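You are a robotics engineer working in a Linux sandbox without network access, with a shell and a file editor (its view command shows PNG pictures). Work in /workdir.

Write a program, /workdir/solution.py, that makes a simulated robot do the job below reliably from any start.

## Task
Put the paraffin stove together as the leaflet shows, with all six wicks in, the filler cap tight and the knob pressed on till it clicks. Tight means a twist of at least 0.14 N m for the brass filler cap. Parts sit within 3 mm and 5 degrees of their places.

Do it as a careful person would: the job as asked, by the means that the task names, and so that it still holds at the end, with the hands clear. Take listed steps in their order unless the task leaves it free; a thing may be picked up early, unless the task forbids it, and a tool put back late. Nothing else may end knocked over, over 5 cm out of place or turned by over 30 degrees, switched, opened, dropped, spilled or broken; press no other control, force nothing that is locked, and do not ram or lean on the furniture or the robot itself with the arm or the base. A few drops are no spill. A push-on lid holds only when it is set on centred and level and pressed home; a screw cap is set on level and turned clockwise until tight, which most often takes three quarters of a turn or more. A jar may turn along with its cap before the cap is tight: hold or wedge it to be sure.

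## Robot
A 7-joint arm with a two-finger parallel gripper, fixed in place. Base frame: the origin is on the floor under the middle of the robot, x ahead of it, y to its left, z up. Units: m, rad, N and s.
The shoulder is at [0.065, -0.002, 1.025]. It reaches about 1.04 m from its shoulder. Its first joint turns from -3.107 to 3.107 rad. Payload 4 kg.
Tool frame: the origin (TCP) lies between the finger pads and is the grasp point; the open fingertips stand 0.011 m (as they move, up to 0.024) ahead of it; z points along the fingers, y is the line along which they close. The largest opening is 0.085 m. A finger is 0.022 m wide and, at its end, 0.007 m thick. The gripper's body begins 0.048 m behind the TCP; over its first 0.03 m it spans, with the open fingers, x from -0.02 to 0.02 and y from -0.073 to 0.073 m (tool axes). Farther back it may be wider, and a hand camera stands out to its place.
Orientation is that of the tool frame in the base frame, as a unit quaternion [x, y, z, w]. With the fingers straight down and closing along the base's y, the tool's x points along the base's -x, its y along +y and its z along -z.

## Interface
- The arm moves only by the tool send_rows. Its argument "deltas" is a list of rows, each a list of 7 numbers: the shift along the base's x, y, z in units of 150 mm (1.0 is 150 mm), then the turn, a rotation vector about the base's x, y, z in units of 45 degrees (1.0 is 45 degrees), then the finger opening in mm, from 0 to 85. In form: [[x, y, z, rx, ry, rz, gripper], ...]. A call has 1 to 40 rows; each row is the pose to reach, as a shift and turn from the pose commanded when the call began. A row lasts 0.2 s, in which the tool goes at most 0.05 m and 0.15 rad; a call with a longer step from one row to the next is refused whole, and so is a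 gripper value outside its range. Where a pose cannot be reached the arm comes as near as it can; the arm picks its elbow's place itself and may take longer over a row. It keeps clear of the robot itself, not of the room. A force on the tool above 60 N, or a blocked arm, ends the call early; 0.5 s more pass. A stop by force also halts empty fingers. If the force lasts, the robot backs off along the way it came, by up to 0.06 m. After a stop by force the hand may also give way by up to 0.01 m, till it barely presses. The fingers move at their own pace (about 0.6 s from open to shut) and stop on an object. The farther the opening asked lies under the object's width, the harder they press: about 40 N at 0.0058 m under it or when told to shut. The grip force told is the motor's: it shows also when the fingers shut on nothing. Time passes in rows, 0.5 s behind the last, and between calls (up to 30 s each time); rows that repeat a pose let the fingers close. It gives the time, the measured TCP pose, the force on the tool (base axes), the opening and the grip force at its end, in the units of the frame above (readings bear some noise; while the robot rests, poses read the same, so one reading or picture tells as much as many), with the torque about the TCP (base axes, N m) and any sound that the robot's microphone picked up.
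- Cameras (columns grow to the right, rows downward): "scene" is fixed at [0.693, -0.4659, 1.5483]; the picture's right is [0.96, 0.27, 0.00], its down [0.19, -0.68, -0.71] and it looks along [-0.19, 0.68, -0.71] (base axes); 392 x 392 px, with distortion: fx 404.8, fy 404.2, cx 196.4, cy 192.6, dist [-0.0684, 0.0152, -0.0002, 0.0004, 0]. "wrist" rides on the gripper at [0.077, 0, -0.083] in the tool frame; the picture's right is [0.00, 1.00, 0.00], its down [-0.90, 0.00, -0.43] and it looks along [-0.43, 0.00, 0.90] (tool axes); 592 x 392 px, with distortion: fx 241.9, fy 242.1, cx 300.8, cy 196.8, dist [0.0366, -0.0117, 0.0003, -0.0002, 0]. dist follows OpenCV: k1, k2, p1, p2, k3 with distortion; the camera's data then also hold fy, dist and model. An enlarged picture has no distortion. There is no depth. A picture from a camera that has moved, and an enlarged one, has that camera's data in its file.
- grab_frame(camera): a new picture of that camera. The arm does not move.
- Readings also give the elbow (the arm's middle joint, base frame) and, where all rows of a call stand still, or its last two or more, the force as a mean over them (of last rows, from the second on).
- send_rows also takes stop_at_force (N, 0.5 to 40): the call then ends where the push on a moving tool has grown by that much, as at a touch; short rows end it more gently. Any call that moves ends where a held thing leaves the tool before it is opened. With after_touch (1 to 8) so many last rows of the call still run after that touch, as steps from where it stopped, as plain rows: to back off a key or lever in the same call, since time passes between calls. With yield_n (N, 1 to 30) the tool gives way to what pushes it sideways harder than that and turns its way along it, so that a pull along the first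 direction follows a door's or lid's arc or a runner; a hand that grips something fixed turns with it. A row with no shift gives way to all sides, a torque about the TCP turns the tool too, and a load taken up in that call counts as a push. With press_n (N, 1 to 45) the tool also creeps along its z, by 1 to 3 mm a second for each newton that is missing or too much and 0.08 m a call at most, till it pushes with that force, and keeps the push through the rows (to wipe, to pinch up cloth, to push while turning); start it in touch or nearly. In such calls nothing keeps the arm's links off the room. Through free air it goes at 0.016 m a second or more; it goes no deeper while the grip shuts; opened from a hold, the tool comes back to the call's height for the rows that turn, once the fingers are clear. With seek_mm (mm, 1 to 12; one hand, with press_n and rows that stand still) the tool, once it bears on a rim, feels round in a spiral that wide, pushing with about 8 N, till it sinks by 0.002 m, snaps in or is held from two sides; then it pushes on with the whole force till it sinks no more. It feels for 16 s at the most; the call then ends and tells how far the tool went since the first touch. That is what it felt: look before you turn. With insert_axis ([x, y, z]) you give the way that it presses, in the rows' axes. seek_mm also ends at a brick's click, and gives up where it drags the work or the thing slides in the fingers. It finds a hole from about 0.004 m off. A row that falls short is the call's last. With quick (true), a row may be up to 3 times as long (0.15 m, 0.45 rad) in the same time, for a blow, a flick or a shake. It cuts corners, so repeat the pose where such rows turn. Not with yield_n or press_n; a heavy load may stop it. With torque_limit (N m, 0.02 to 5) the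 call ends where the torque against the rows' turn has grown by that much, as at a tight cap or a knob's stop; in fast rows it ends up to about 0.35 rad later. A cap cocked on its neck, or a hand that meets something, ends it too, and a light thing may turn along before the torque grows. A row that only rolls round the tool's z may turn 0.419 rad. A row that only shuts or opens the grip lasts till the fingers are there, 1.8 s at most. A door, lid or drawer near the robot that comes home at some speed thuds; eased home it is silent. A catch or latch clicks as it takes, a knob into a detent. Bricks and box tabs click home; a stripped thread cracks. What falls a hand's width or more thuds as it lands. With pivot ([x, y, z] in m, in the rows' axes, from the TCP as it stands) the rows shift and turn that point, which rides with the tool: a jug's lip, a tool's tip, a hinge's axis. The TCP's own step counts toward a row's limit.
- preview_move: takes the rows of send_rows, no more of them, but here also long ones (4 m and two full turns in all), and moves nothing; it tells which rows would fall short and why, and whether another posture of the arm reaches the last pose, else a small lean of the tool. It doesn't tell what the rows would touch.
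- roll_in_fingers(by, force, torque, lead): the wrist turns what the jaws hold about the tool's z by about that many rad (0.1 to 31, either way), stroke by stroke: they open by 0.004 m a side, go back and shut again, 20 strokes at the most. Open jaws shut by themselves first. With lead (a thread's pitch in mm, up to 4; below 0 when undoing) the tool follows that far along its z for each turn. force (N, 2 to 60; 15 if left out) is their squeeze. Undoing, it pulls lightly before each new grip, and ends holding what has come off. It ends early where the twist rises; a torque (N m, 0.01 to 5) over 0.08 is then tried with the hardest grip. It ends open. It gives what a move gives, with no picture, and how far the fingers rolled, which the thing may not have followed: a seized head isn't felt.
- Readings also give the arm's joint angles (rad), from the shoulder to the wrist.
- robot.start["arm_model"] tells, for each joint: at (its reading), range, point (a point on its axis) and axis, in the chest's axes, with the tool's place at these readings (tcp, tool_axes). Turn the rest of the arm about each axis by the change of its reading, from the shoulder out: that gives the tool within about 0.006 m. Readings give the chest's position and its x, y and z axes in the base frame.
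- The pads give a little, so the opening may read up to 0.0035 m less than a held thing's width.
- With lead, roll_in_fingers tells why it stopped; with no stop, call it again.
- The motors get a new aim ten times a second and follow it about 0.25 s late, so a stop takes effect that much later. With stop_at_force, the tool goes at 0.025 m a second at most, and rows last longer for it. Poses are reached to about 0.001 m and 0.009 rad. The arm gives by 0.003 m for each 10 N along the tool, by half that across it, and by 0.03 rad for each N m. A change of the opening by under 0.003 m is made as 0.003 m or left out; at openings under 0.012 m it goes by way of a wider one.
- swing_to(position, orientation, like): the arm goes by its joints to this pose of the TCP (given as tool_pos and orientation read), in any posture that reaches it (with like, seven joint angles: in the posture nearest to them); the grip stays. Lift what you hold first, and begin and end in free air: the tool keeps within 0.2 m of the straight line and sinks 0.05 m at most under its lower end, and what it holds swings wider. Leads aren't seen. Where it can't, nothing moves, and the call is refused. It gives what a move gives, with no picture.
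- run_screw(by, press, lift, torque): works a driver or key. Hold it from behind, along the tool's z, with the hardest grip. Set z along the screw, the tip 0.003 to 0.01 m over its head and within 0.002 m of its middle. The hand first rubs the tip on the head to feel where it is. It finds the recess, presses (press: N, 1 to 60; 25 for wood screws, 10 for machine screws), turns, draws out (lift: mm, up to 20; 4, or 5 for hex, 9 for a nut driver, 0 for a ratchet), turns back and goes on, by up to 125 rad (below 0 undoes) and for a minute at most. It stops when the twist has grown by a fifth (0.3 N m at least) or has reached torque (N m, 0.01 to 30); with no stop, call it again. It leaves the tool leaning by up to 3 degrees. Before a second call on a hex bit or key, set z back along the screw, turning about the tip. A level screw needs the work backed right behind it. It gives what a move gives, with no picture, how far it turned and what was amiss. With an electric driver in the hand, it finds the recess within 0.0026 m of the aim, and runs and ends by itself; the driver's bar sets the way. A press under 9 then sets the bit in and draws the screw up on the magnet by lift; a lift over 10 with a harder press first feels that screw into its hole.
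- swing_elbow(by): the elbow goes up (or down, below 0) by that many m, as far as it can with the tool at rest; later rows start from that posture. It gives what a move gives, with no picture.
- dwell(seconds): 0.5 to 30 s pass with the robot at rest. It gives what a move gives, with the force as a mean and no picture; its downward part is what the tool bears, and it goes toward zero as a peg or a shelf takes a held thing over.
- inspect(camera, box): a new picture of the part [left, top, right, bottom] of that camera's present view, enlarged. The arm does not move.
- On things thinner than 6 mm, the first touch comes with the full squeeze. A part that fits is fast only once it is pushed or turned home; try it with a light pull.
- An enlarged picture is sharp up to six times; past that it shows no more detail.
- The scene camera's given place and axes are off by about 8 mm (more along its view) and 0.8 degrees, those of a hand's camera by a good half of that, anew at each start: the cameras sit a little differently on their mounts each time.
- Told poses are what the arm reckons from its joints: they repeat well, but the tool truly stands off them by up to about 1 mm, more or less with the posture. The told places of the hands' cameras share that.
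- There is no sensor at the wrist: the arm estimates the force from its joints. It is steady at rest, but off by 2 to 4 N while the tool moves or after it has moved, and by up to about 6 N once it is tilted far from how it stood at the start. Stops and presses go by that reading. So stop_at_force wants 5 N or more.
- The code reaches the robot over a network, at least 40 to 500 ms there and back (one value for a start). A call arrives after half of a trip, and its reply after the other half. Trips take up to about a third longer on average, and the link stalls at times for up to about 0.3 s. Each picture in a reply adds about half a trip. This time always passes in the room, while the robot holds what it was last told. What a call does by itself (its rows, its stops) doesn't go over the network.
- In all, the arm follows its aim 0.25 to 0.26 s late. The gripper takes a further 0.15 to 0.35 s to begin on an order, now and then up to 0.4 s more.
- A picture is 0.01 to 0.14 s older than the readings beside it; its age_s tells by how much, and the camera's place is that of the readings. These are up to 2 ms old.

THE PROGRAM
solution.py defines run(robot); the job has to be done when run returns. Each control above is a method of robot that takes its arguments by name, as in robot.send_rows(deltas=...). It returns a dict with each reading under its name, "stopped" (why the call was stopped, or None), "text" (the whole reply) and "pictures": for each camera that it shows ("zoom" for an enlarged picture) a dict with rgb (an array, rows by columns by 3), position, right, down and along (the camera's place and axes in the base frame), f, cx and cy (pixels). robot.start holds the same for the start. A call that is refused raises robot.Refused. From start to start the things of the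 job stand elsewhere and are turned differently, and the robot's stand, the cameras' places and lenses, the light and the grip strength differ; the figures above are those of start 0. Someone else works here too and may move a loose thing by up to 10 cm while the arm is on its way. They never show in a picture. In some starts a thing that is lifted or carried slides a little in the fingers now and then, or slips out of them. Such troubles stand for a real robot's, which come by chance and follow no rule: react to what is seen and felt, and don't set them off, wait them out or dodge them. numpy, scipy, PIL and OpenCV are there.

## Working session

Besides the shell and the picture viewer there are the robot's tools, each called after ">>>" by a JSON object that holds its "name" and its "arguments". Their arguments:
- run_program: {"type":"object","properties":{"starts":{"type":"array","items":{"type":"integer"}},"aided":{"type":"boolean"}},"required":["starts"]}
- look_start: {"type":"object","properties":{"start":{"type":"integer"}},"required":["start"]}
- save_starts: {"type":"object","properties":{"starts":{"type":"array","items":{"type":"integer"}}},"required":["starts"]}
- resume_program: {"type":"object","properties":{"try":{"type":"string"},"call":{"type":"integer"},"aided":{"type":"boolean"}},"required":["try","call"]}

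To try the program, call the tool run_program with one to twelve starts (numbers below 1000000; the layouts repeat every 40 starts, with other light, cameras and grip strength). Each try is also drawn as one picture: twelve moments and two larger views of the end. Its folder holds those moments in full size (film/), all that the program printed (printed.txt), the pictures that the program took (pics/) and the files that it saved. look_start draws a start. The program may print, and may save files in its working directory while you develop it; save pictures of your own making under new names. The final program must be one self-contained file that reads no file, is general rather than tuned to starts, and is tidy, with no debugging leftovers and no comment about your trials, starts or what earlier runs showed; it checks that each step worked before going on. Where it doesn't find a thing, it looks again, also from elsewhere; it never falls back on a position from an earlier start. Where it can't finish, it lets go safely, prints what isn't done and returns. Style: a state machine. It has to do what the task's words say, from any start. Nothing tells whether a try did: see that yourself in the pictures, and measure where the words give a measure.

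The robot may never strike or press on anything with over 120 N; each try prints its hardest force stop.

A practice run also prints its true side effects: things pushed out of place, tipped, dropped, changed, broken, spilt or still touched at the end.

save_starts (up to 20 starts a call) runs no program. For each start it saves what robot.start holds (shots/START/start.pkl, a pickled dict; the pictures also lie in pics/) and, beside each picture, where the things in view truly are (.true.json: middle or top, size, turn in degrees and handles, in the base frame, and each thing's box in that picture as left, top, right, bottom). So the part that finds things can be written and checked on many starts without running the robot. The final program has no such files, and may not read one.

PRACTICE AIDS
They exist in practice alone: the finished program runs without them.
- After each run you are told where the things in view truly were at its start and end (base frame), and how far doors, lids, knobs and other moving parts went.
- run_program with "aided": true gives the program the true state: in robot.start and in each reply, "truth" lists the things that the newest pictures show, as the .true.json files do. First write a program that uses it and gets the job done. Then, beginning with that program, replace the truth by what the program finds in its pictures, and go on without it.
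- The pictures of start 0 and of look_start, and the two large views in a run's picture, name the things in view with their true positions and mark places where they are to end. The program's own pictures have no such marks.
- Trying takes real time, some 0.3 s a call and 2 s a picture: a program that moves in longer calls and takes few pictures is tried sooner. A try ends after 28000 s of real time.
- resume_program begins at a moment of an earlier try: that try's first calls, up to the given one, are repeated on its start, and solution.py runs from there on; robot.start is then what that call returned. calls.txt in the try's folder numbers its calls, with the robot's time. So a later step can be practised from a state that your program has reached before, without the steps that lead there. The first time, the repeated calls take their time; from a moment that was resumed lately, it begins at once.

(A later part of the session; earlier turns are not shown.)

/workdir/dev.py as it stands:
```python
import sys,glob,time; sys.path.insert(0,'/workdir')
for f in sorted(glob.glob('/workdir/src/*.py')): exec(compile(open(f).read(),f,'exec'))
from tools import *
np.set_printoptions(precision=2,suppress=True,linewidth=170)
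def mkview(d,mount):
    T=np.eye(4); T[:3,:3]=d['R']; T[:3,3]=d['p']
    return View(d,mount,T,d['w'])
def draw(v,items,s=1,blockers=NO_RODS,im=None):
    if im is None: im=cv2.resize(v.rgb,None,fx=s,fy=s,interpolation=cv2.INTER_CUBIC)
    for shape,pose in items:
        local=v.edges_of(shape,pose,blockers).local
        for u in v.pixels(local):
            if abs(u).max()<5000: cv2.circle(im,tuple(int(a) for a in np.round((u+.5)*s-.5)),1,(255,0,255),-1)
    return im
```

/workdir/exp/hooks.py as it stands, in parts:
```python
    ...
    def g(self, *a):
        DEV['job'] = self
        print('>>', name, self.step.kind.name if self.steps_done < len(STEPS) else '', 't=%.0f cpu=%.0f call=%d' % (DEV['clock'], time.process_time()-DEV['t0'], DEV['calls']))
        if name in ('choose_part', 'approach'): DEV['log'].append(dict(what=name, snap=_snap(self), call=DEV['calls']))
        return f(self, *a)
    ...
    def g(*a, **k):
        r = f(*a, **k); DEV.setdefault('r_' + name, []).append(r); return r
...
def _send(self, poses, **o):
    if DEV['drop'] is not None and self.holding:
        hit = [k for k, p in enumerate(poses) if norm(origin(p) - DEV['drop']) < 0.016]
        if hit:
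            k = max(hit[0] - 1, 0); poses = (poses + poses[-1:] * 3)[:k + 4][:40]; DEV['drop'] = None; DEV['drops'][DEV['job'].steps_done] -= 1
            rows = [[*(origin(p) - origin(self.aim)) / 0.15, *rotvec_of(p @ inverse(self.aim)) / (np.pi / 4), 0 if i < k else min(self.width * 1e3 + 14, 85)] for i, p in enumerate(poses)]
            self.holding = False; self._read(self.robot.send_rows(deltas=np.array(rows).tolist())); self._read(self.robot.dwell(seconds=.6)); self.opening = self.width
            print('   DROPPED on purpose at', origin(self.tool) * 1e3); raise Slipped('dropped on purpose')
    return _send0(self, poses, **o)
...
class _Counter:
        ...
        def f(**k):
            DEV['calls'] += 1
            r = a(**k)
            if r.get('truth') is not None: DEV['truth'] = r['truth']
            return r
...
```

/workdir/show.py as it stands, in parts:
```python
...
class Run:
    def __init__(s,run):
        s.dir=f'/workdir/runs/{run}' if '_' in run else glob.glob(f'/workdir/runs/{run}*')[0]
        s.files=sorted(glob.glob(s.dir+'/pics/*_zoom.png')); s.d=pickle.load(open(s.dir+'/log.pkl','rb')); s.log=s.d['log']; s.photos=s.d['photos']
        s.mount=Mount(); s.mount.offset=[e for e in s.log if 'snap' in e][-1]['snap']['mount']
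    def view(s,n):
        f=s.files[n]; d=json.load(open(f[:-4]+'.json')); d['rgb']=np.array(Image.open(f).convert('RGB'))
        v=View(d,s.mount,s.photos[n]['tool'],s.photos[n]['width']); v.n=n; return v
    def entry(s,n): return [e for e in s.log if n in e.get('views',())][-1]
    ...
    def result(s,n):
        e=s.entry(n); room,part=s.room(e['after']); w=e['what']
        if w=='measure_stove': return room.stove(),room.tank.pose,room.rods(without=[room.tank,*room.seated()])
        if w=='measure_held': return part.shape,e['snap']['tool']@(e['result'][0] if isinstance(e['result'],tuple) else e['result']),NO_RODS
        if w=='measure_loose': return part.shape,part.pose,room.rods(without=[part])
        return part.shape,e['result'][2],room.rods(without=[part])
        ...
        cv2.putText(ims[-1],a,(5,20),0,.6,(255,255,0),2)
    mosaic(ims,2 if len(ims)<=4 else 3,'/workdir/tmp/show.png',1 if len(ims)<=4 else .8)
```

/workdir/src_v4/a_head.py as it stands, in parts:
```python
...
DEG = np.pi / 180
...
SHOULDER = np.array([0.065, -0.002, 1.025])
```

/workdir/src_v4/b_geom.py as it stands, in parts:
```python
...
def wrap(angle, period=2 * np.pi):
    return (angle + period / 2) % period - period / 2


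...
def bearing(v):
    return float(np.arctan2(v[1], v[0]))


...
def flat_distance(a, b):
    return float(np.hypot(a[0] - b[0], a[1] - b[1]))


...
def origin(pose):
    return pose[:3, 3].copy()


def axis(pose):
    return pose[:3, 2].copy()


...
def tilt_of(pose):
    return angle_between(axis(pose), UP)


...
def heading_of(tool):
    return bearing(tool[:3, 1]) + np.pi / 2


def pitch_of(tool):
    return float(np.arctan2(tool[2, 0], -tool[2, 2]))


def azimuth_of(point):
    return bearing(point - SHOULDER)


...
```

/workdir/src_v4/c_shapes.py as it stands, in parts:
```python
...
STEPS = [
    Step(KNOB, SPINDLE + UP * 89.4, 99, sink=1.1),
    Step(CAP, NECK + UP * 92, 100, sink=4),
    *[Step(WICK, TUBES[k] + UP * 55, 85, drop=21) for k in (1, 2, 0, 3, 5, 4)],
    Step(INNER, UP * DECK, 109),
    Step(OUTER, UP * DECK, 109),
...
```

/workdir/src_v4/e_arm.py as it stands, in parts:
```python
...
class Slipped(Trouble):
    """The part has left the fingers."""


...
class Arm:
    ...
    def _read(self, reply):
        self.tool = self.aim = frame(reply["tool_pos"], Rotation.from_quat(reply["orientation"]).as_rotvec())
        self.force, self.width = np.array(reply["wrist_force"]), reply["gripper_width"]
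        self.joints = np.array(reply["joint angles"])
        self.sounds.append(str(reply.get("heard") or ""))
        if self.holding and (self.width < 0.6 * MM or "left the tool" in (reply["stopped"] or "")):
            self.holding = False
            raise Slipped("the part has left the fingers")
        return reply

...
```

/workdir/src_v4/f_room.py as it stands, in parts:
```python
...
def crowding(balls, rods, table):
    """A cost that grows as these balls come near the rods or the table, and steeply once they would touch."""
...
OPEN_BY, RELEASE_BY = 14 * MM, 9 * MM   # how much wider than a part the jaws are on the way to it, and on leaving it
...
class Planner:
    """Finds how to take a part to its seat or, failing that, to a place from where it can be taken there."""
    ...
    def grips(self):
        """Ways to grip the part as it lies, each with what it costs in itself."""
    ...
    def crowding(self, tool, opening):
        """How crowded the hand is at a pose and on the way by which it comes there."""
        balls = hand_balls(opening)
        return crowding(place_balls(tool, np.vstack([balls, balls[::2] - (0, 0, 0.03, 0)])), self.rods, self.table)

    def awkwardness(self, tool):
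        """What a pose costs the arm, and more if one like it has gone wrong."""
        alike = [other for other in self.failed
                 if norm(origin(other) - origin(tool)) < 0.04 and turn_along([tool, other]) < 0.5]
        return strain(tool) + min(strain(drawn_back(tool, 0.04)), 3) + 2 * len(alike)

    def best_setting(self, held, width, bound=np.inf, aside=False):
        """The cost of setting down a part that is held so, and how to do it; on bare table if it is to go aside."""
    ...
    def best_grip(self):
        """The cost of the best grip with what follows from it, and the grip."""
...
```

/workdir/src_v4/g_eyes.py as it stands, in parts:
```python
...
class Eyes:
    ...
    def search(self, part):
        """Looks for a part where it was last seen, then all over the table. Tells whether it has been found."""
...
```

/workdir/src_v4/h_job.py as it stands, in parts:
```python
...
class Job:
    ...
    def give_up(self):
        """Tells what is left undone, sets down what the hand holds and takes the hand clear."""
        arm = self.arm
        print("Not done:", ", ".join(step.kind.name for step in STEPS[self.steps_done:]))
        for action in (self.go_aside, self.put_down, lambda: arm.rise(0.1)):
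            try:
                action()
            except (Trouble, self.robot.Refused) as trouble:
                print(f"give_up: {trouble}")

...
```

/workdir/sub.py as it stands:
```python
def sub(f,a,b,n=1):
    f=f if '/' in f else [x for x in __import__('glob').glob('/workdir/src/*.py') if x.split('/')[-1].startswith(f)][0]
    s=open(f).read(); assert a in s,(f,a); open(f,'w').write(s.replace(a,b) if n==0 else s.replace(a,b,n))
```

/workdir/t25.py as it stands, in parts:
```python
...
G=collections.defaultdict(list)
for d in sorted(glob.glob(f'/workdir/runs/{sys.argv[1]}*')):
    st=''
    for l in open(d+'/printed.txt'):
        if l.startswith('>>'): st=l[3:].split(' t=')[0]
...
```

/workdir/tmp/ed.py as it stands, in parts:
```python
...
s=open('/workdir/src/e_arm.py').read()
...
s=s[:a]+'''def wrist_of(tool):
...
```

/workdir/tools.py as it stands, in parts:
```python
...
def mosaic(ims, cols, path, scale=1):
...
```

>>> {"name": "run_program", "arguments": {"starts": [10,12,14,15], "aided": true}}

```text
start 10: the program ran to its end; ended at 4139 s after 1852 calls; force stops 0; side effects: ps support was dropped, not set down; ps leg2 was dropped, not set down; ps leg1 was dropped, not set down; ps leg0 was dropped, not set down; picture: runs/024_start10/film.png
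truly, at the start (base frame, m): stove tank middle [0.544, 0.398, 0.79], turned -44.0 degrees; cotton wick middle [0.186, 0.528, 0.772], turned -45.0 degrees; cotton wick middle [0.215, 0.498, 0.772], turned -45.0 degrees; cotton wick middle [0.245, 0.468, 0.772], turned -45.0 degrees; cotton wick middle [0.274, 0.438, 0.772], turned -45.0 degrees; cotton wick middle [0.304, 0.408, 0.772], turned -45.0 degrees; cotton wick middle [0.217, 0.558, 0.772], turned -45.0 degrees; stove leg middle [0.276, 0.499, 0.818], turned -45.0 degrees; stove leg middle [0.306, 0.469, 0.818], turned -45.0 degrees; stove leg middle [0.335, 0.439, 0.818], turned -45.0 degrees; inner burner sleeve middle [0.65, 0.092, 0.77], turned -20.0 degrees; outer burner sleeve middle [0.565, 0.171, 0.775], turned 134.0 degrees; green chimney middle [0.427, 0.595, 0.787], turned -30.0 degrees; black top ring middle [0.778, 0.198, 0.748], turned -45.0 degrees; pan support middle [0.394, 0.81, 0.755], turned 42.0 degrees; brass filler cap middle [0.721, -0.027, 0.748], turned 160.0 degrees
truly, at the end (base frame, m): stove tank middle [0.547, 0.396, 0.79], turned -45.0 degrees; cotton wick middle [0.314, 0.519, 0.745], turned -107.0 degrees; cotton wick middle [0.569, 0.373, 0.822], turned -137.0 degrees; cotton wick middle [0.578, 0.405, 0.822], turned -61.0 degrees; cotton wick middle [0.336, 0.357, 0.745], turned -158.0 degrees; stove leg middle [0.569, 0.319, 0.869], turned 76.0 degrees; stove leg middle [0.467, 0.417, 0.868], turned -14.0 degrees; stove leg middle [0.527, 0.636, 0.748], turned -139.0 degrees; inner burner sleeve middle [0.641, 0.246, 0.77], turned 29.0 degrees; outer burner sleeve middle [0.549, 0.395, 0.862], turned 168.0 degrees; green chimney middle [0.559, 0.39, 0.875],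 turned -62.0 degrees; black top ring middle [0.567, 0.378, 0.937], turned -46.0 degrees; pan support middle [0.372, 0.604, 0.755], turned -26.0 degrees; brass filler cap middle [0.487, 0.336, 0.837], turned 145.0 degrees; red wick knob middle [0.688, 0.078, 0.749], turned -31.0 degrees

start 12: the program ran to its end; ended at 4114 s after 1601 calls; force stops 0; side effects: ps inner on the floor; ps outer was dropped, not set down; ps support was dropped, not set down; ps leg2 was dropped, not set down; ps leg0 was dropped, not set down; ps leg1 was dropped, not set down; picture: runs/024_start12/film.png
truly, at the start (base frame, m): stove tank middle [0.45, 0.387, 0.79], turned -47.0 degrees; cotton wick middle [0.092, 0.496, 0.772], turned -45.0 degrees; cotton wick middle [0.122, 0.466, 0.772], turned -45.0 degrees; cotton wick middle [0.151, 0.436, 0.772], turned -45.0 degrees; cotton wick middle [0.18, 0.406, 0.772], turned -45.0 degrees; cotton wick middle [0.21, 0.376, 0.772], turned -45.0 degrees; cotton wick middle [0.123, 0.527, 0.772], turned -45.0 degrees; stove leg middle [0.182, 0.467, 0.818], turned -45.0 degrees; stove leg middle [0.212, 0.437, 0.818], turned -45.0 degrees; stove leg middle [0.241, 0.407, 0.818], turned -45.0 degrees; inner burner sleeve middle [0.507, 0.06, 0.77], turned 61.0 degrees; outer burner sleeve middle [0.493, 0.183, 0.775], turned -47.0 degrees; green chimney middle [0.316, 0.525, 0.787], turned 34.0 degrees; black top ring middle [0.69, 0.145, 0.748], turned -45.0 degrees; pan support middle [0.196, 0.728, 0.755], turned 136.0 degrees; brass filler cap middle [0.615, 0.013, 0.748], turned -23.0 degrees
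truly, at the end (base frame, m):

start 14: the program ran to its end; ended at 4915 s after 1862 calls; force stops 0; side effects: ps outer on the floor; ps chimney was dropped, not set down; ps leg0 was dropped, not set down; ps leg2 was dropped, not set down; ps outer was dropped, not set down; ps support was dropped, not set down; picture: runs/024_start14/film.png
truly, at the start (base frame, m): stove tank middle [0.477, 0.393, 0.79], turned -45.0 degrees; cotton wick middle [0.134, 0.564, 0.772], turned -48.0 degrees; cotton wick middle [0.19, 0.501, 0.772], turned -48.0 degrees; cotton wick middle [0.218, 0.47, 0.772], turned -48.0 degrees; cotton wick middle [0.246, 0.439, 0.772], turned -48.0 degrees; stove leg middle [0.223, 0.531, 0.818], turned -48.0 degrees; stove leg middle [0.251, 0.5, 0.818], turned -48.0 degrees; stove leg middle [0.279, 0.468, 0.818], turned -48.0 degrees; inner burner sleeve middle [0.618, 0.314, 0.77], turned 44.0 degrees; outer burner sleeve middle [0.45, 0.175, 0.775], turned -133.0 degrees; green chimney middle [0.351, 0.568, 0.787], turned 154.0 degrees; black top ring middle [0.706, 0.187, 0.748], turned -45.0 degrees; pan support middle [0.249, 0.8, 0.755], turned -83.0 degrees; brass filler cap middle [0.682, -0.037, 0.748], turned 84.0 degrees; red wick knob middle [0.611, 0.046, 0.749], turned 97.0 degrees
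truly, at the end (base frame, m): stove tank middle [0.419, 0.485, 0.79], turned -59.0 degrees; cotton wick middle [0.325, 0.515, 0.8], turned -106.0 degrees; cotton wick middle [0.403, 0.593, 0.745], turned 100.0 degrees; cotton wick middle [0.297, 0.438, 0.745], turned 109.0 degrees; cotton wick middle [0.474, 0.555, 0.8], turned -117.0 degrees; cotton wick middle [0.286, 0.529, 0.767], turned -64.0 degrees; stove leg middle [0.42, 0.403, 0.868], turned -162.0 degrees; stove leg middle [0.505, 0.19, 0.747], turned -155.0 degrees; stove leg middle [0.49, 0.527, 0.868], turned -96.0 degrees; inner burner sleeve middle [0.419, 0.484, 0.855], turned 168.0 degrees; green chimney middle [0.42, 0.486, 0.872], turned -150.0 degrees; black top ring middle [0.572, 0.28, 0.755], turned -72.0 degrees; pan support middle [0.42, 0.485, 0.935], turned 120.0 degrees; brass filler cap middle [0.347, 0.442, 0.837], turned -124.0 degrees; leaflet middle [0.62, 0.603, 0.873], turned -45.0 degrees

start 15: the program ran to its end; ended at 4247 s after 1578 calls; force stops 0; side effects: ps inner on the floor; ps outer on the floor; picture: runs/024_start15/film.png
truly, at the start (base frame, m): stove tank middle [0.548, 0.393, 0.79], turned -45.0 degrees; cotton wick middle [0.246, 0.535, 0.772], turned -55.0 degrees; cotton wick middle [0.27, 0.501, 0.772], turned -55.0 degrees; cotton wick middle [0.295, 0.466, 0.772], turned -55.0 degrees; cotton wick middle [0.319, 0.432, 0.772], turned -55.0 degrees; cotton wick middle [0.343, 0.398, 0.772], turned -55.0 degrees; cotton wick middle [0.282, 0.56, 0.772], turned -55.0 degrees; stove leg middle [0.331, 0.492, 0.818], turned -55.0 degrees; stove leg middle [0.355, 0.457, 0.818], turned -55.0 degrees; stove leg middle [0.379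, 0.423, 0.818], turned -55.0 degrees; inner burner sleeve middle [0.631, 0.105, 0.77], turned -55.0 degrees; outer burner sleeve middle [0.568, 0.172, 0.775], turned 134.0 degrees; green chimney middle [0.419, 0.589, 0.787], turned -53.0 degrees; black top ring middle [0.762, 0.23, 0.748], turned -132.0 degrees; pan support middle [0.317, 0.755, 0.755], turned 170.0 degrees; brass filler cap middle [0.692, 0.053, 0.748], turned -26.0 degrees
truly, at the end (base frame, m): stove tank middle [0.548, 0.392, 0.79], turned -45.0 degrees; cotton wick middle [0.397, 0.49, 0.767], turned -64.0 degrees; cotton wick middle [0.525, 0.416, 0.822], turned -37.0 degrees; cotton wick middle [0.47, 0.303, 0.745], turned -100.0 degrees; cotton wick middle [0.557, 0.424, 0.822], turned -77.0 degrees; cotton wick middle [0.58, 0.401, 0.822], turned -39.0 degrees; cotton wick middle [0.478, 0.372, 0.8], turned -132.0 degrees; stove leg middle [0.57, 0.313, 0.868], turned 101.0 degrees; stove leg middle [0.469, 0.414, 0.868], turned -135.0 degrees; stove leg middle [0.406, 0.406, 0.748], turned 134.0 degrees; green chimney middle [0.547, 0.393, 0.872], turned 23.0 degrees; black top ring middle [0.668, 0.407, 0.832], turned -63.0 degrees; pan support middle [0.547, 0.392, 0.935], turned 47.0 degrees; brass filler cap middle [0.627, 0.237, 0.748], turned -62.0 degrees; red wick knob middle [0.634, 0.192, 0.754], turned -173.0 degrees; leaflet middle [0.682, 0.624, 0.873], turned -46.0 degrees
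```

```bash
cd /workdir; cat > st.py <<'E'
"""st.py run: one line per step of a drop test"""
import sys,glob,re
for d in sorted(glob.glob(f'/workdir/runs/{sys.argv[1]}*')):
    print('=====',d[14:]); row=None; k=0
    for l in open(d+'/printed.txt'):
        l=l.rstrip()
        if l.startswith('>> choose_part'):
            if row: print(' '.join(row)[:int(sys.argv[2]) if len(sys.argv)>2 else 420])
            row=[re.sub(r' t=.* call=',' @',l[15:])+':']
        elif row is None: continue
        elif 'LOCATE' in l:
            m=re.search(r'v \[(\d+).*score (\S+) size \d+ (?:\((\S+) (\S+) (\S+)\) tilt (\S+)|None)',l)
            if float(m[2])>.3: row.append('L%s[%s z%.0f t%.0f]'%(m[1],m[2],float(m[5]),float(m[6])))
            else: row.append('l')
        elif 'DROPPED' in l: row.append('DROP')
        elif 'left the tool' in l: row.append('SLIP')
        elif 'ASIDE' in l: row.append('aside')
        elif l.startswith('SKIP'): row.append('SKIP')
        elif l and not l.startswith((' ','>>','Not done')) and 'on purpose' not in l and 'has left' not in l: row.append('<'+re.sub(r'the |is |lies where hand ','',l.split(': ',1)[-1])[-32:]+'>')
    print(' '.join(row))
E
python st.py 024
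```

```text
===== 024_start10
knob @50: DROP L34[0.80 z18 t180] <lies where hand cannot get at it> SKIP
filler cap @74: DROP L41[0.81 z0 t0]
wick @131: DROP L60[0.36 z56 t1]
wick @177: DROP L77[0.69 z90 t74]
wick @268: DROP L120[0.68 z61 t91] <wick not seen on its seat> L134[0.55 z55 t0]
wick @331: DROP L141[0.42 z0 t0]
wick @379: DROP L158[0.68 z5 t90] aside aside aside aside <lies where hand cannot get at it> SKIP
wick @466: DROP L176[0.65 z5 t90] aside aside aside aside <lies where hand cannot get at it> SKIP
inner sleeve @547: DROP L194[0.57 z60 t180] aside < no way to set inner sleeve down> SKIP
outer sleeve @587: DROP L204[0.63 z1 t0]
chimney @636: DROP l l l l L233[0.33 z162 t56] <chimney not where it was> l l l l l L253[0.55 z59 t90]
leg @781: DROP L271[0.55 z9 t90] aside <leg not seen on its seat> L356[0.52 z83 t44] aside <leg not seen on its seat> L382[0.44 z9 t90] <lies where hand cannot get at it> SKIP
leg @1016: DROP L389[0.58 z9 t90] aside aside <leg not seen on its seat> L453[0.61 z9 t90] aside aside <leg not seen on its seat> L477[0.71 z55 t0]
leg @1238: DROP L484[0.57 z9 t90] aside <hand met something> L493[0.73 z9 t90]
top ring @1378: <hand met something> L545[0.83 z0 t0] DROP <tank not to be seen> <tank not to be seen> <tank not to be seen> <tank not to be seen> <tank not to be seen> <tank not to be seen> <tank not to be seen> <tank not to be seen> <tank not to be seen> <tank not to be seen> <tank not to be seen> <tank not to be seen> <tank not to be seen> SKIP
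pan support @1610: DROP <tank not to be seen> <tank not to be seen> <tank not to be seen> <tank not to be seen> <tank not to be seen> <tank not to be seen> <tank not to be seen> <tank not to be seen> <tank not to be seen> <tank not to be seen> <tank not to be seen> <tank not to be seen> <tank not to be seen> <tank not to be seen> <tank not to be seen> SKIP
 @1851: <The stove complete.>
===== 024_start12
knob @35: DROP L22[0.67 z0 t0]
filler cap @92: DROP L38[0.71 z60 t0]
wick @163: DROP L69[0.36 z55 t1]
wick @210: DROP L86[0.44 z47 t132] aside <there no way to set wick down> SKIP
wick @248: DROP l L99[0.47 z46 t140] aside aside aside <lies where hand cannot get at it> SKIP
wick @325: DROP L115[0.35 z55 t1]
wick @372: DROP l L135[0.32 z2 t8] <hand met something> L141[0.36 z0 t0] <hand met something> l <hand met something> L153[0.36 z0 t0]
wick @483: DROP L169[0.32 z-0 t0]
inner sleeve @529: DROP L186[0.59 z86 t61] <lies where hand cannot get at it> SKIP
outer sleeve @555: DROP L193[0.40 z92 t11] <rs did not close on outer sleeve> L199[0.61 z32 t63] <lies where hand cannot get at it> SKIP
chimney @602: DROP L205[0.79 z-0 t0]
leg @647: DROP L222[0.44 z-2 t81] <lies where hand cannot get at it> SKIP
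leg @673: DROP L228[0.61 z9 t90] aside
leg @736: DROP L248[0.71 z9 t90] <leg not where it was> L254[0.67 z9 t90] <leg not where it was> L260[0.70 z9 t90] <leg not where it was> L266[0.68 z9 t90] <leg not where it was> L272[0.68 z9 t90] <leg not seen on its seat> L290[0.71 z55 t0]
top ring @868: DROP l l l l l l l l l l l l <top ring not to be seen> SKIP
pan support @989: DROP L336[0.84 z0 t0] <pan support not seen on its seat> L355[0.80 z182 t3] <pan support not seen on its seat> L374[0.79 z182 t2] <pan support not seen on its seat> L393[0.76 z180 t0] <pan support not seen on its seat> L412[0.79 z182 t2] <pan support not seen on its seat> L431[0.75 z181 t0] <pan support not seen on its seat> L451[0.81 z182 t2] <pan support not seen on its seat> L470[0.70 z180 t0] <p
 @1600: <The stove complete.>
===== 024_start14
knob @35: DROP l l l L32[0.61 z0 t0]
filler cap @121: DROP L50[0.73 z17 t180] aside
wick @196: DROP L72[0.43 z-0 t0] <wick not seen on its seat> l l l l L98[0.31 z13 t100] <lies where hand cannot get at it> SKIP
wick @286: DROP L105[0.55 z61 t90] <lies where hand cannot get at it> SKIP
wick @313: DROP L112[0.57 z5 t90] <lies where hand cannot get at it> SKIP
wick @340: DROP L119[0.54 z61 t90] <lies where hand cannot get at it> SKIP
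wick @366: DROP L125[0.62 z4 t85] <hand met something> L131[0.60 z61 t90] <lies where hand cannot get at it> SKIP
wick @416: DROP L138[0.57 z5 t90] aside <lies where hand cannot get at it> SKIP
inner sleeve @456: DROP L147[0.64 z23 t90] aside aside aside
outer sleeve @597: DROP L200[0.31 z45 t99] <outer sleeve not where it was> L205[0.31 z57 t91] <lies where hand cannot get at it> SKIP
chimney @634: DROP l l l l L224[0.59 z-0 t0] SLIP L230[0.65 z-0 t0]
leg @736: DROP L247[0.62 z9 t90]
leg @791: DROP L267[0.62 z9 t90] aside aside aside aside aside SLIP SKIP
leg @975: DROP L338[0.60 z9 t90] SLIP L344[0.66 z9 t90]
top ring @1087: DROP L394[0.42 z99 t69] <top ring not seen on its seat> L413[0.40 z165 t38] <top ring not seen on its seat> L443[0.38 z166 t40] aside <hand met something> L471[0.74 z7 t4] <top ring not seen on its seat> L487[0.36 z165 t36] SKIP aside
pan support @1353: DROP L502[0.73 z-0 t0] <pan support not seen on its seat> L518[0.74 z180 t0] <pan support not seen on its seat> L535[0.75 z180 t0] <pan support not seen on its seat> L552[0.77 z180 t0] <pan support not seen on its seat> L569[0.72 z181 t0] <pan support not seen on its seat> L586[0.74 z180 t0] <pan support not seen on its seat> L606[0.75 z180 t0] <pan support not seen on its seat> L623[0.76 z180 t0] 
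 @1861: <The stove complete.>
===== 024_start15
knob @36: DROP L22[0.69 z14 t87] <hand met something> L28[0.66 z14 t90] <lies where hand cannot get at it> SKIP
filler cap @82: DROP L35[0.84 z17 t180] <lies where hand cannot get at it> SKIP
wick @109: DROP L42[0.37 z-0 t0]
wick @155: DROP l
wick @200: DROP L76[0.50 z104 t147] aside aside <wick not where it was> L87[0.39 z5 t90] <lies where hand cannot get at it> SKIP
wick @274: DROP L93[0.49 z24 t1]
wick @321: DROP L110[0.59 z58 t86] <lies where hand cannot get at it> SKIP
wick @347: DROP L117[0.62 z59 t88] <lies where hand cannot get at it> SKIP
inner sleeve @373: DROP L123[0.41 z23 t90] <inner sleeve not where it was> L128[0.40 z28 t91] <rs did not close on inner sleeve> L134[0.38 z32 t96] <inner sleeve not where it was> L140[0.38 z21 t93] <inner sleeve not where it was> L145[0.36 z30 t85] <inner sleeve not where it was> L150[0.34 z23 t90] <inner sleeve not where it was> L156[0.34 z23 t98] <inner sleeve not where it was> L161[0.33 z23 t90] <inner sleeve not
outer sleeve @644: <outer sleeve not where it was> L204[0.67 z-0 t0] DROP L211[0.34 z85 t0]
chimney @685: DROP l l l l L230[0.60 z58 t90]
leg @775: SLIP DROP L249[0.58 z9 t90] <lies where hand cannot get at it> SKIP
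leg @800: DROP L256[0.58 z-0 t0]
leg @849: DROP L272[0.68 z9 t90]
top ring @960: DROP l L336[0.58 z99 t72] <lies where hand cannot get at it> SKIP
pan support @1001: DROP L343[0.72 z33 t34] <pan support not seen on its seat> L360[0.82 z180 t0] <pan support not seen on its seat> L375[0.80 z180 t0] <pan support not seen on its seat> L390[0.80 z180 t0] <pan support not seen on its seat> L405[0.78 z180 t0] <pan support not seen on its seat> L422[0.79 z180 t0] <pan support not seen on its seat> L439[0.81 z180 t0] <pan support not seen on its seat> L464[0.79 z180 t0]
 @1577: <The stove complete.>
```

```bash
cd /workdir; cat > slips.py <<'E'
import sys,glob,re
for d in sorted(glob.glob('/workdir/runs/0*')):
    if int(d[14:17])<int(sys.argv[1]): continue
    try: L=[l.rstrip() for l in open(d+'/printed.txt')]
    except: continue
    n=sum(l.startswith('>> take_hold') for l in L); out=[]
    for i,l in enumerate(L):
        if 'left the tool' in l and '!!' in l:
            st=[x for x in L[:i] if x.startswith('>>')][-1]; k=sum(x.startswith('>> take_hold') for x in L[:i])
            j=[a for a,x in enumerate(L[:i]) if x.startswith('>> take_hold')]
            t0=re.search(r't=(\d+)',[x for x in L[j[-1]+1:] if x.startswith('>>')][0])[1] if j else 0
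            nx=[x for x in L[i:] if x.startswith('>>')]; t1=re.search(r't=(\d+)',nx[0])[1] if nx else 0
            loc=[x for x in L[i:] if 'LOCATE' in x]; m=re.search(r'score (\S+) size \d+ \((\S+) (\S+) (\S+)\) tilt (\S+)',loc[0]) if loc else None
            tcp=[float(x) for x in re.search(r'tcp \[(.*?)\]',l)[1].split()]
            out.append('   #%d %s dt=%d h=%.0f %s -> %s'%(k,re.sub(r' t=.*','',st[3:]),int(t1)-int(t0),tcp[2]-740,'thud' if 'thud' in l else '', 'd=%.0f z=%s tilt=%s s=%s'%(((float(m[2])-tcp[0])**2+(float(m[3])-tcp[1])**2)**.5,m[4],m[5],m[1]) if m else ''))
    if n: print(d[14:],n,'grips'); print('\n'.join(out)) if out else 0
E
python slips.py 14
```

```text
014_start9 1 grips
015_start9 2 grips
016_start2 1 grips
   #1 carry knob dt=-87 h=125  -> 
016_start3 3 grips
016_start9 1 grips
017_start0 16 grips
   #8 carry wick dt=11 h=224 thud -> 
017_start2 10 grips
017_start3 15 grips
   #8 carry wick dt=13 h=197 thud -> 
017_start9 16 grips
   #1 carry knob dt=11 h=126 thud -> 
   #2 carry filler cap dt=11 h=129 thud -> 
018_start0 25 grips
018_start3 17 grips
   #3 take_hold chimney dt=0 h=180  -> 
   #12 take_hold outer sleeve dt=0 h=194  -> 
018_start4 25 grips
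018_start5 16 grips
   #2 take_hold wick dt=0 h=224 thud -> 
018_start9 23 grips
   #15 take_hold outer sleeve dt=0 h=152  -> 
020_start0 17 grips
020_start1 17 grips
020_start2 22 grips
   #10 carry outer sleeve dt=3 h=191  -> d=38 z=0.2 tilt=0.0 s=0.60
   #11 carry outer sleeve dt=3 h=191  -> d=3 z=0.1 tilt=0.0 s=0.62
   #18 carry top ring dt=3 h=101  -> d=100 z=-0.1 tilt=0.0 s=0.82
   #19 carry top ring dt=4 h=146  -> d=100 z=-0.2 tilt=0.0 s=0.81
020_start3 20 grips
021_start0 17 grips
   #15 carry top ring dt=3 h=89  -> d=100 z=-0.0 tilt=0.0 s=0.83
021_start1 16 grips
021_start3 16 grips
021_start4 16 grips
021_start5 17 grips
   #15 carry top ring dt=4 h=132  -> d=99 z=0.1 tilt=0.0 s=0.86
021_start6 16 grips
021_start7 17 grips
   #16 carry pan support dt=7 h=251 thud -> d=78 z=0.1 tilt=0.0 s=0.83
021_start8 2 grips
   #1 carry knob dt=9 h=146 thud -> d=123 z=18.0 tilt=180.0 s=0.79
024_start10 45 grips
024_start12 48 grips
024_start14 55 grips
   #22 carry chimney dt=6 h=246  -> d=88 z=-0.1 tilt=0.0 s=0.65
   #31 carry leg dt=2 h=72  -> d=158 z=8.9 tilt=90.0 s=0.60
   #33 carry leg dt=3 h=125 thud -> d=44 z=9.0 tilt=90.0 s=0.66
024_start15 41 grips
   #21 carry leg dt=10 h=342 thud -> d=44 z=9.0 tilt=90.0 s=0.58
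```

```bash
cd /workdir; cat > t28.py <<'E'
"""shows each located part of a run: middle view with overlay"""
from show import *
ims=[]
for a in sys.argv[1:]:
    run,ns=a.split(':'); R=Run(run)
    for n in ns.split(','):
        e=R.entry(int(n)); sh,p,b=R.result(int(n)); vs=e['views']; v=R.view(vs[1] if len(vs)>1 else vs[0])
        im=draw(v,[(sh,p)],blockers=b); cv2.putText(im,run[-2:]+':'+n,(5,25),0,.8,(255,255,0),2); ims.append(im)
mosaic(ims,3,'/workdir/tmp/show.png',.75)
E
python t28.py 024_start10:34,158,176,382 024_start12:186,199,222 024_start14:98,105,112,119,138
```

```text
(no output)
```

View /workdir/tmp/show.png

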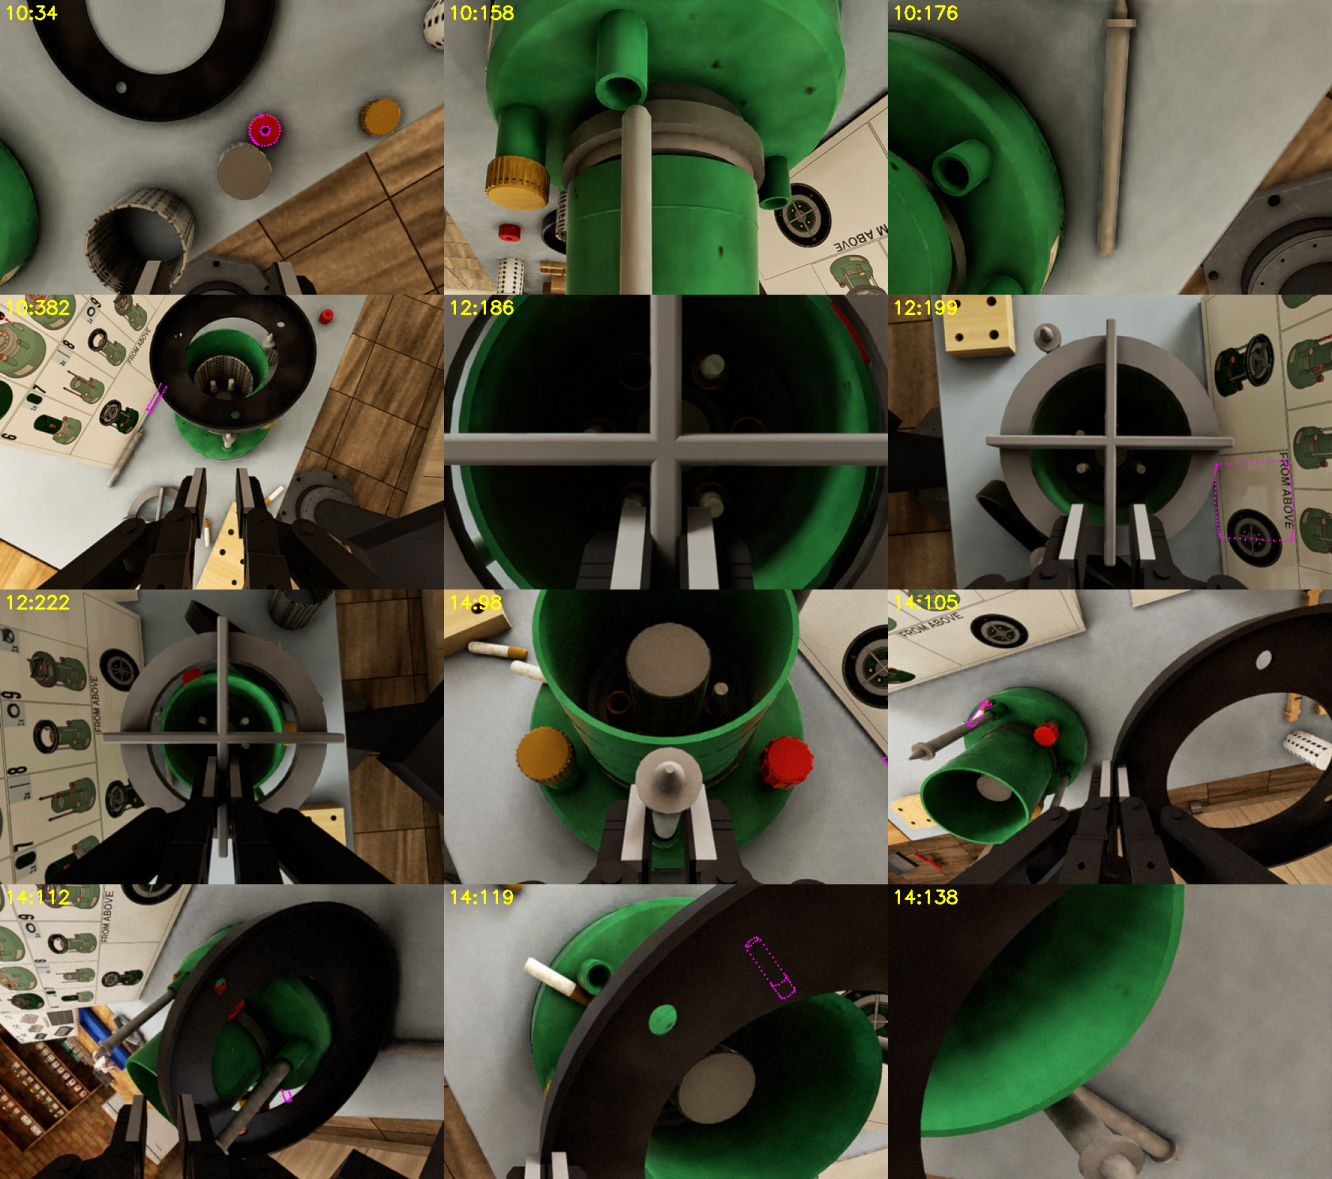

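```bash
cd /workdir; python - <<'E'
from sub import sub
sub('/workdir/show.py',"sorted(glob.glob(s.dir+'/pics/*_zoom.png'))","sorted(glob.glob(s.dir+'/pics/*_zoom.png'),key=lambda f:int(f.split('/')[-1].split('_')[0]))")
E
python t28.py 024_start10:158,176,382 024_start12:186,199,222 024_start14:98,105,112,119,138 024_start15:28
```

```text
(no output)
```

View /workdir/tmp/show.png

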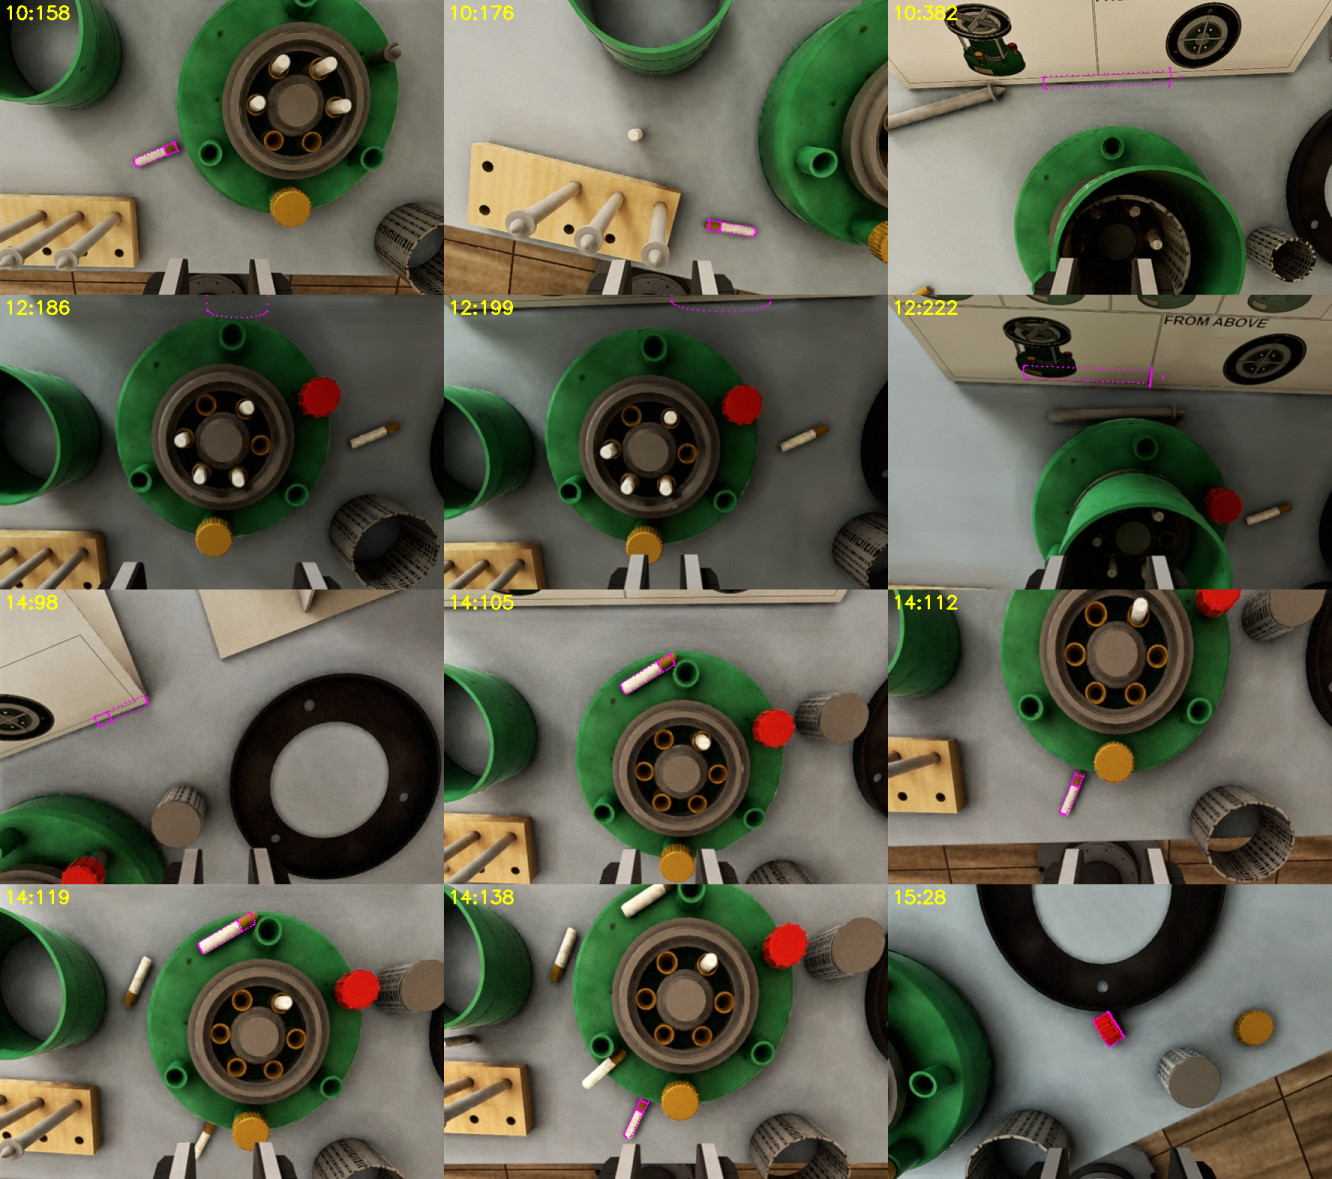

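```bash
cd /workdir; cat > t29.py <<'E'
"""replays the planner at each approach that follows a located part: run:view,..."""
from show import *
def txt(t): return 'rel %.0f pitch %.0f roll %.0f' % (wrap(heading_of(t)-azimuth_of(origin(t)))/DEG, pitch_of(t)/DEG, np.arcsin(t[2,1])/DEG)
def cases(args):
    for a in args:
        run,ns=a.split(':'); R=Run(run)
        for n in ns.split(','):
            i=[k for k,e in enumerate(R.log) if int(n) in e.get('views',())][-1]
            for e in R.log[i:]:
                if e['what']=='choose_part': break
                if e['what']=='approach': yield run[-2:]+':'+n,R,e
if __name__=='__main__':
  for name,R,e in cases(sys.argv[1:]):
    room,part=R.room(e['snap']); step=STEPS[e['snap']['done']]; t0=time.time()
    P=Planner(room,part,step,[],0); c,g=P.best_grip()
    print(name,part.kind.name,'d %.2f tilt %.0f dir %.0f'%(flat_distance(part.middle,SHOULDER),tilt_of(part.pose)/DEG,wrap(bearing(axis(part.pose))-azimuth_of(part.middle))/DEG),'goals',np.round([x[0] for x in P.goals if not x[2]],1),'best %.1f'%c,(g.family,txt(g.tool)) if g else None,'%.1fs'%(time.time()-t0))
    if g is None:
        G=list(P.grips()); rows=sorted([(c+P.awkwardness(g.tool)+1.5*P.crowding(g.tool,g.width+OPEN_BY),c,P.awkwardness(g.tool),k) for k,(c,g) in enumerate(G)])
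        print('    ',len(G),'grips')
        for r in rows[:3]: g=G[r[3]][1]; print('    ',np.round(r[:3],1),g.family,txt(g.tool),'setting %.1f'%P.best_setting(g.held,g.width)[0])
E
python t29.py 024_start10:34,158,176 024_start14:105,112,138 024_start15:28,35,87,110,249
```

```text
10:34 knob d 0.63 tilt 180 dir 83 goals [4.8 8.8 8.8 8.8 8.8 4.9 8.9 8.9 8.9 8.9 5.  9.  9.  9.  9. ] best 30.0 None 0.8s
     192 grips
     [3.7 3.3 0.3] (170, 1, 0, 0) rel -37 pitch -10 roll -0 setting inf
     [3.9 3.3 0.1] (175, 1, 0, 0) rel -22 pitch -5 roll -0 setting inf
     [3.9 3.3 0.5] (170, 1, 0, 0) rel -22 pitch -10 roll -0 setting inf
10:158 wick d 0.58 tilt 90 dir 105 goals [4.5 8.5 8.5 8.5 8.5 4.6 8.6 8.6 8.6 8.6 5.2 9.2 9.2 9.2 9.2] best 14.1 ((95, 1, 0, 1), 'rel 103 pitch 5 roll 2') 1.1s
10:158 wick d 0.50 tilt 90 dir -90 goals [4.4 8.4 8.4 8.4 8.4 4.7 8.7 8.7 8.7 8.7 5.1 9.1 9.1 9.1 9.1] best 20.7 ((90, 1, 0, 2), 'rel -88 pitch -0 roll 5') 0.3s
10:158 wick d 0.50 tilt 90 dir -90 goals [4.4 8.4 8.4 8.4 8.4 4.7 8.7 8.7 8.7 8.7 5.1 9.1 9.1 9.1 9.1] best 20.3 ((90, 1, 0, 2), 'rel -88 pitch -0 roll 5') 0.3s
10:158 wick d 0.50 tilt 90 dir -90 goals [4.4 8.4 8.4 8.4 8.4 4.7 8.7 8.7 8.7 8.7 5.1 9.1 9.1 9.1 9.1] best 19.4 ((90, 1, 0, 2), 'rel -88 pitch 0 roll 5') 0.3s
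10:158 wick d 0.50 tilt 90 dir -90 goals [4.4 8.4 8.4 8.4 8.4 4.7 8.7 8.7 8.7 8.7 5.1 9.1 9.1 9.1 9.1] best 21.0 ((90, 1, 0, 2), 'rel -88 pitch -0 roll 5') 0.3s
10:176 wick d 0.49 tilt 90 dir -91 goals [4.4 8.4 8.4 8.4 8.4 4.7 8.7 8.7 8.7 8.7 5.1 9.1 9.1 9.1 9.1] best 13.5 ((90, 1, 0, 1), 'rel -89 pitch -0 roll 1') 0.9s
10:176 wick d 0.50 tilt 90 dir -90 goals [4.4 8.4 8.4 8.4 8.4 4.7 8.7 8.7 8.7 8.7 5.1 9.1 9.1 9.1 9.1] best 19.4 ((90, 1, 0, 1), 'rel -88 pitch -0 roll 5') 0.2s
10:176 wick d 0.50 tilt 90 dir -90 goals [4.4 8.4 8.4 8.4 8.4 4.7 8.7 8.7 8.7 8.7 5.1 9.1 9.1 9.1 9.1] best 17.8 ((90, 1, 0, 1), 'rel -89 pitch 0 roll 5') 0.2s
10:176 wick d 0.50 tilt 90 dir -90 goals [4.4 8.4 8.4 8.4 8.4 4.7 8.7 8.7 8.7 8.7 5.1 9.1 9.1 9.1 9.1] best 19.0 ((90, 1, 0, 1), 'rel -88 pitch -0 roll 5') 0.2s
10:176 wick d 0.50 tilt 90 dir -90 goals [4.4 8.4 8.4 8.4 8.4 4.7 8.7 8.7 8.7 8.7 5.1 9.1 9.1 9.1 9.1] best 19.3 ((90, 1, 0, 2), 'rel -89 pitch -0 roll 5') 0.2s
14:105 wick d 0.65 tilt 90 dir 118 goals [4.7 8.7 8.7 8.7 8.7 4.8 8.8 8.8 8.8 8.8 5.1 9.1 9.1 9.1 9.1] best 30.0 None 0.1s
     8 grips
     [inf  3. inf] (80, 1, 0, 2) rel 116 pitch -10 roll -18 setting 9.1
     [inf  3. inf] (85, 1, 0, 2) rel 116 pitch -5 roll -18 setting 9.1
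     [inf  3. inf] (90, 1, 0, 2) rel 116 pitch 0 roll -18 setting 9.2
14:112 wick d 0.44 tilt 90 dir 150 goals [4.5 8.5 8.5 8.5 8.5 4.7 8.7 8.7 8.7 8.7 5.  9.  9.  9.  9. ] best 30.0 None 0.2s
     0 grips
14:138 wick d 0.44 tilt 90 dir 150 goals [4.5 8.5 8.5 8.5 8.5 4.7 8.7 8.7 8.7 8.7 5.  9.  9.  9.  9. ] best 13.9 ((-90, 1, 0, 2), 'rel -32 pitch -0 roll 7') 0.5s
14:138 wick d 0.45 tilt 87 dir 126 goals [4.4 8.4 8.4 8.4 8.4 4.8 8.8 8.8 8.8 8.8 5.1 9.1 9.1 9.1 9.1] best 30.0 None 0.2s
     0 grips
15:28 knob d 0.61 tilt 90 dir 123 goals [4.7 8.7 8.7 8.7 8.7 4.8 8.8 8.8 8.8 8.8 4.9 8.9 8.9 8.9 8.9] best 30.0 None 0.3s
     16 grips
     [21.3  4.   0.1] (-95, 0, 0, 2) rel -57 pitch -5 roll -21 setting 8.8
     [24.3  3.6  3.5] (95, 0, 0, 2) rel 123 pitch 5 roll 21 setting 9.2
     [29.8  3.8  0.2] (-90, 0, 0, 2) rel -57 pitch -0 roll -21 setting 8.8
15:35 filler cap d 0.61 tilt 180 dir 67 goals [4.7 8.7 8.7 8.7 8.7 4.8 8.8 8.8 8.8 8.8 4.9 8.9 8.9 8.9 8.9] best 30.0 None 1.0s
     444 grips
     [3.4 3.4 0. ] (170, 1, 0, 0) rel -8 pitch -10 roll -0 setting inf
     [3.4 3.4 0. ] (175, 1, 0, 0) rel -8 pitch -5 roll -0 setting inf
     [3.4 3.4 0. ] (180, 1, 0, 0) rel -8 pitch -0 roll -0 setting inf
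15:87 wick d 0.48 tilt 90 dir -23 goals [4.8 8.8 8.8 8.8 8.8 5.  9.  9.  9.  9.  5.4 9.4 9.4 9.4 9.4] best 30.0 None 0.1s
     0 grips
15:110 wick d 0.56 tilt 86 dir -84 goals [4.8 8.8 8.8 8.8 8.8 5.  9.  9.  9.  9.  5.3 9.3 9.3 9.3 9.3] best 30.0 None 0.1s
     0 grips
15:249 leg d 0.56 tilt 90 dir -161 goals [ 9.9  9.9 10.  10.  10.  10. ] best 30.0 None 0.1s
     0 grips
```

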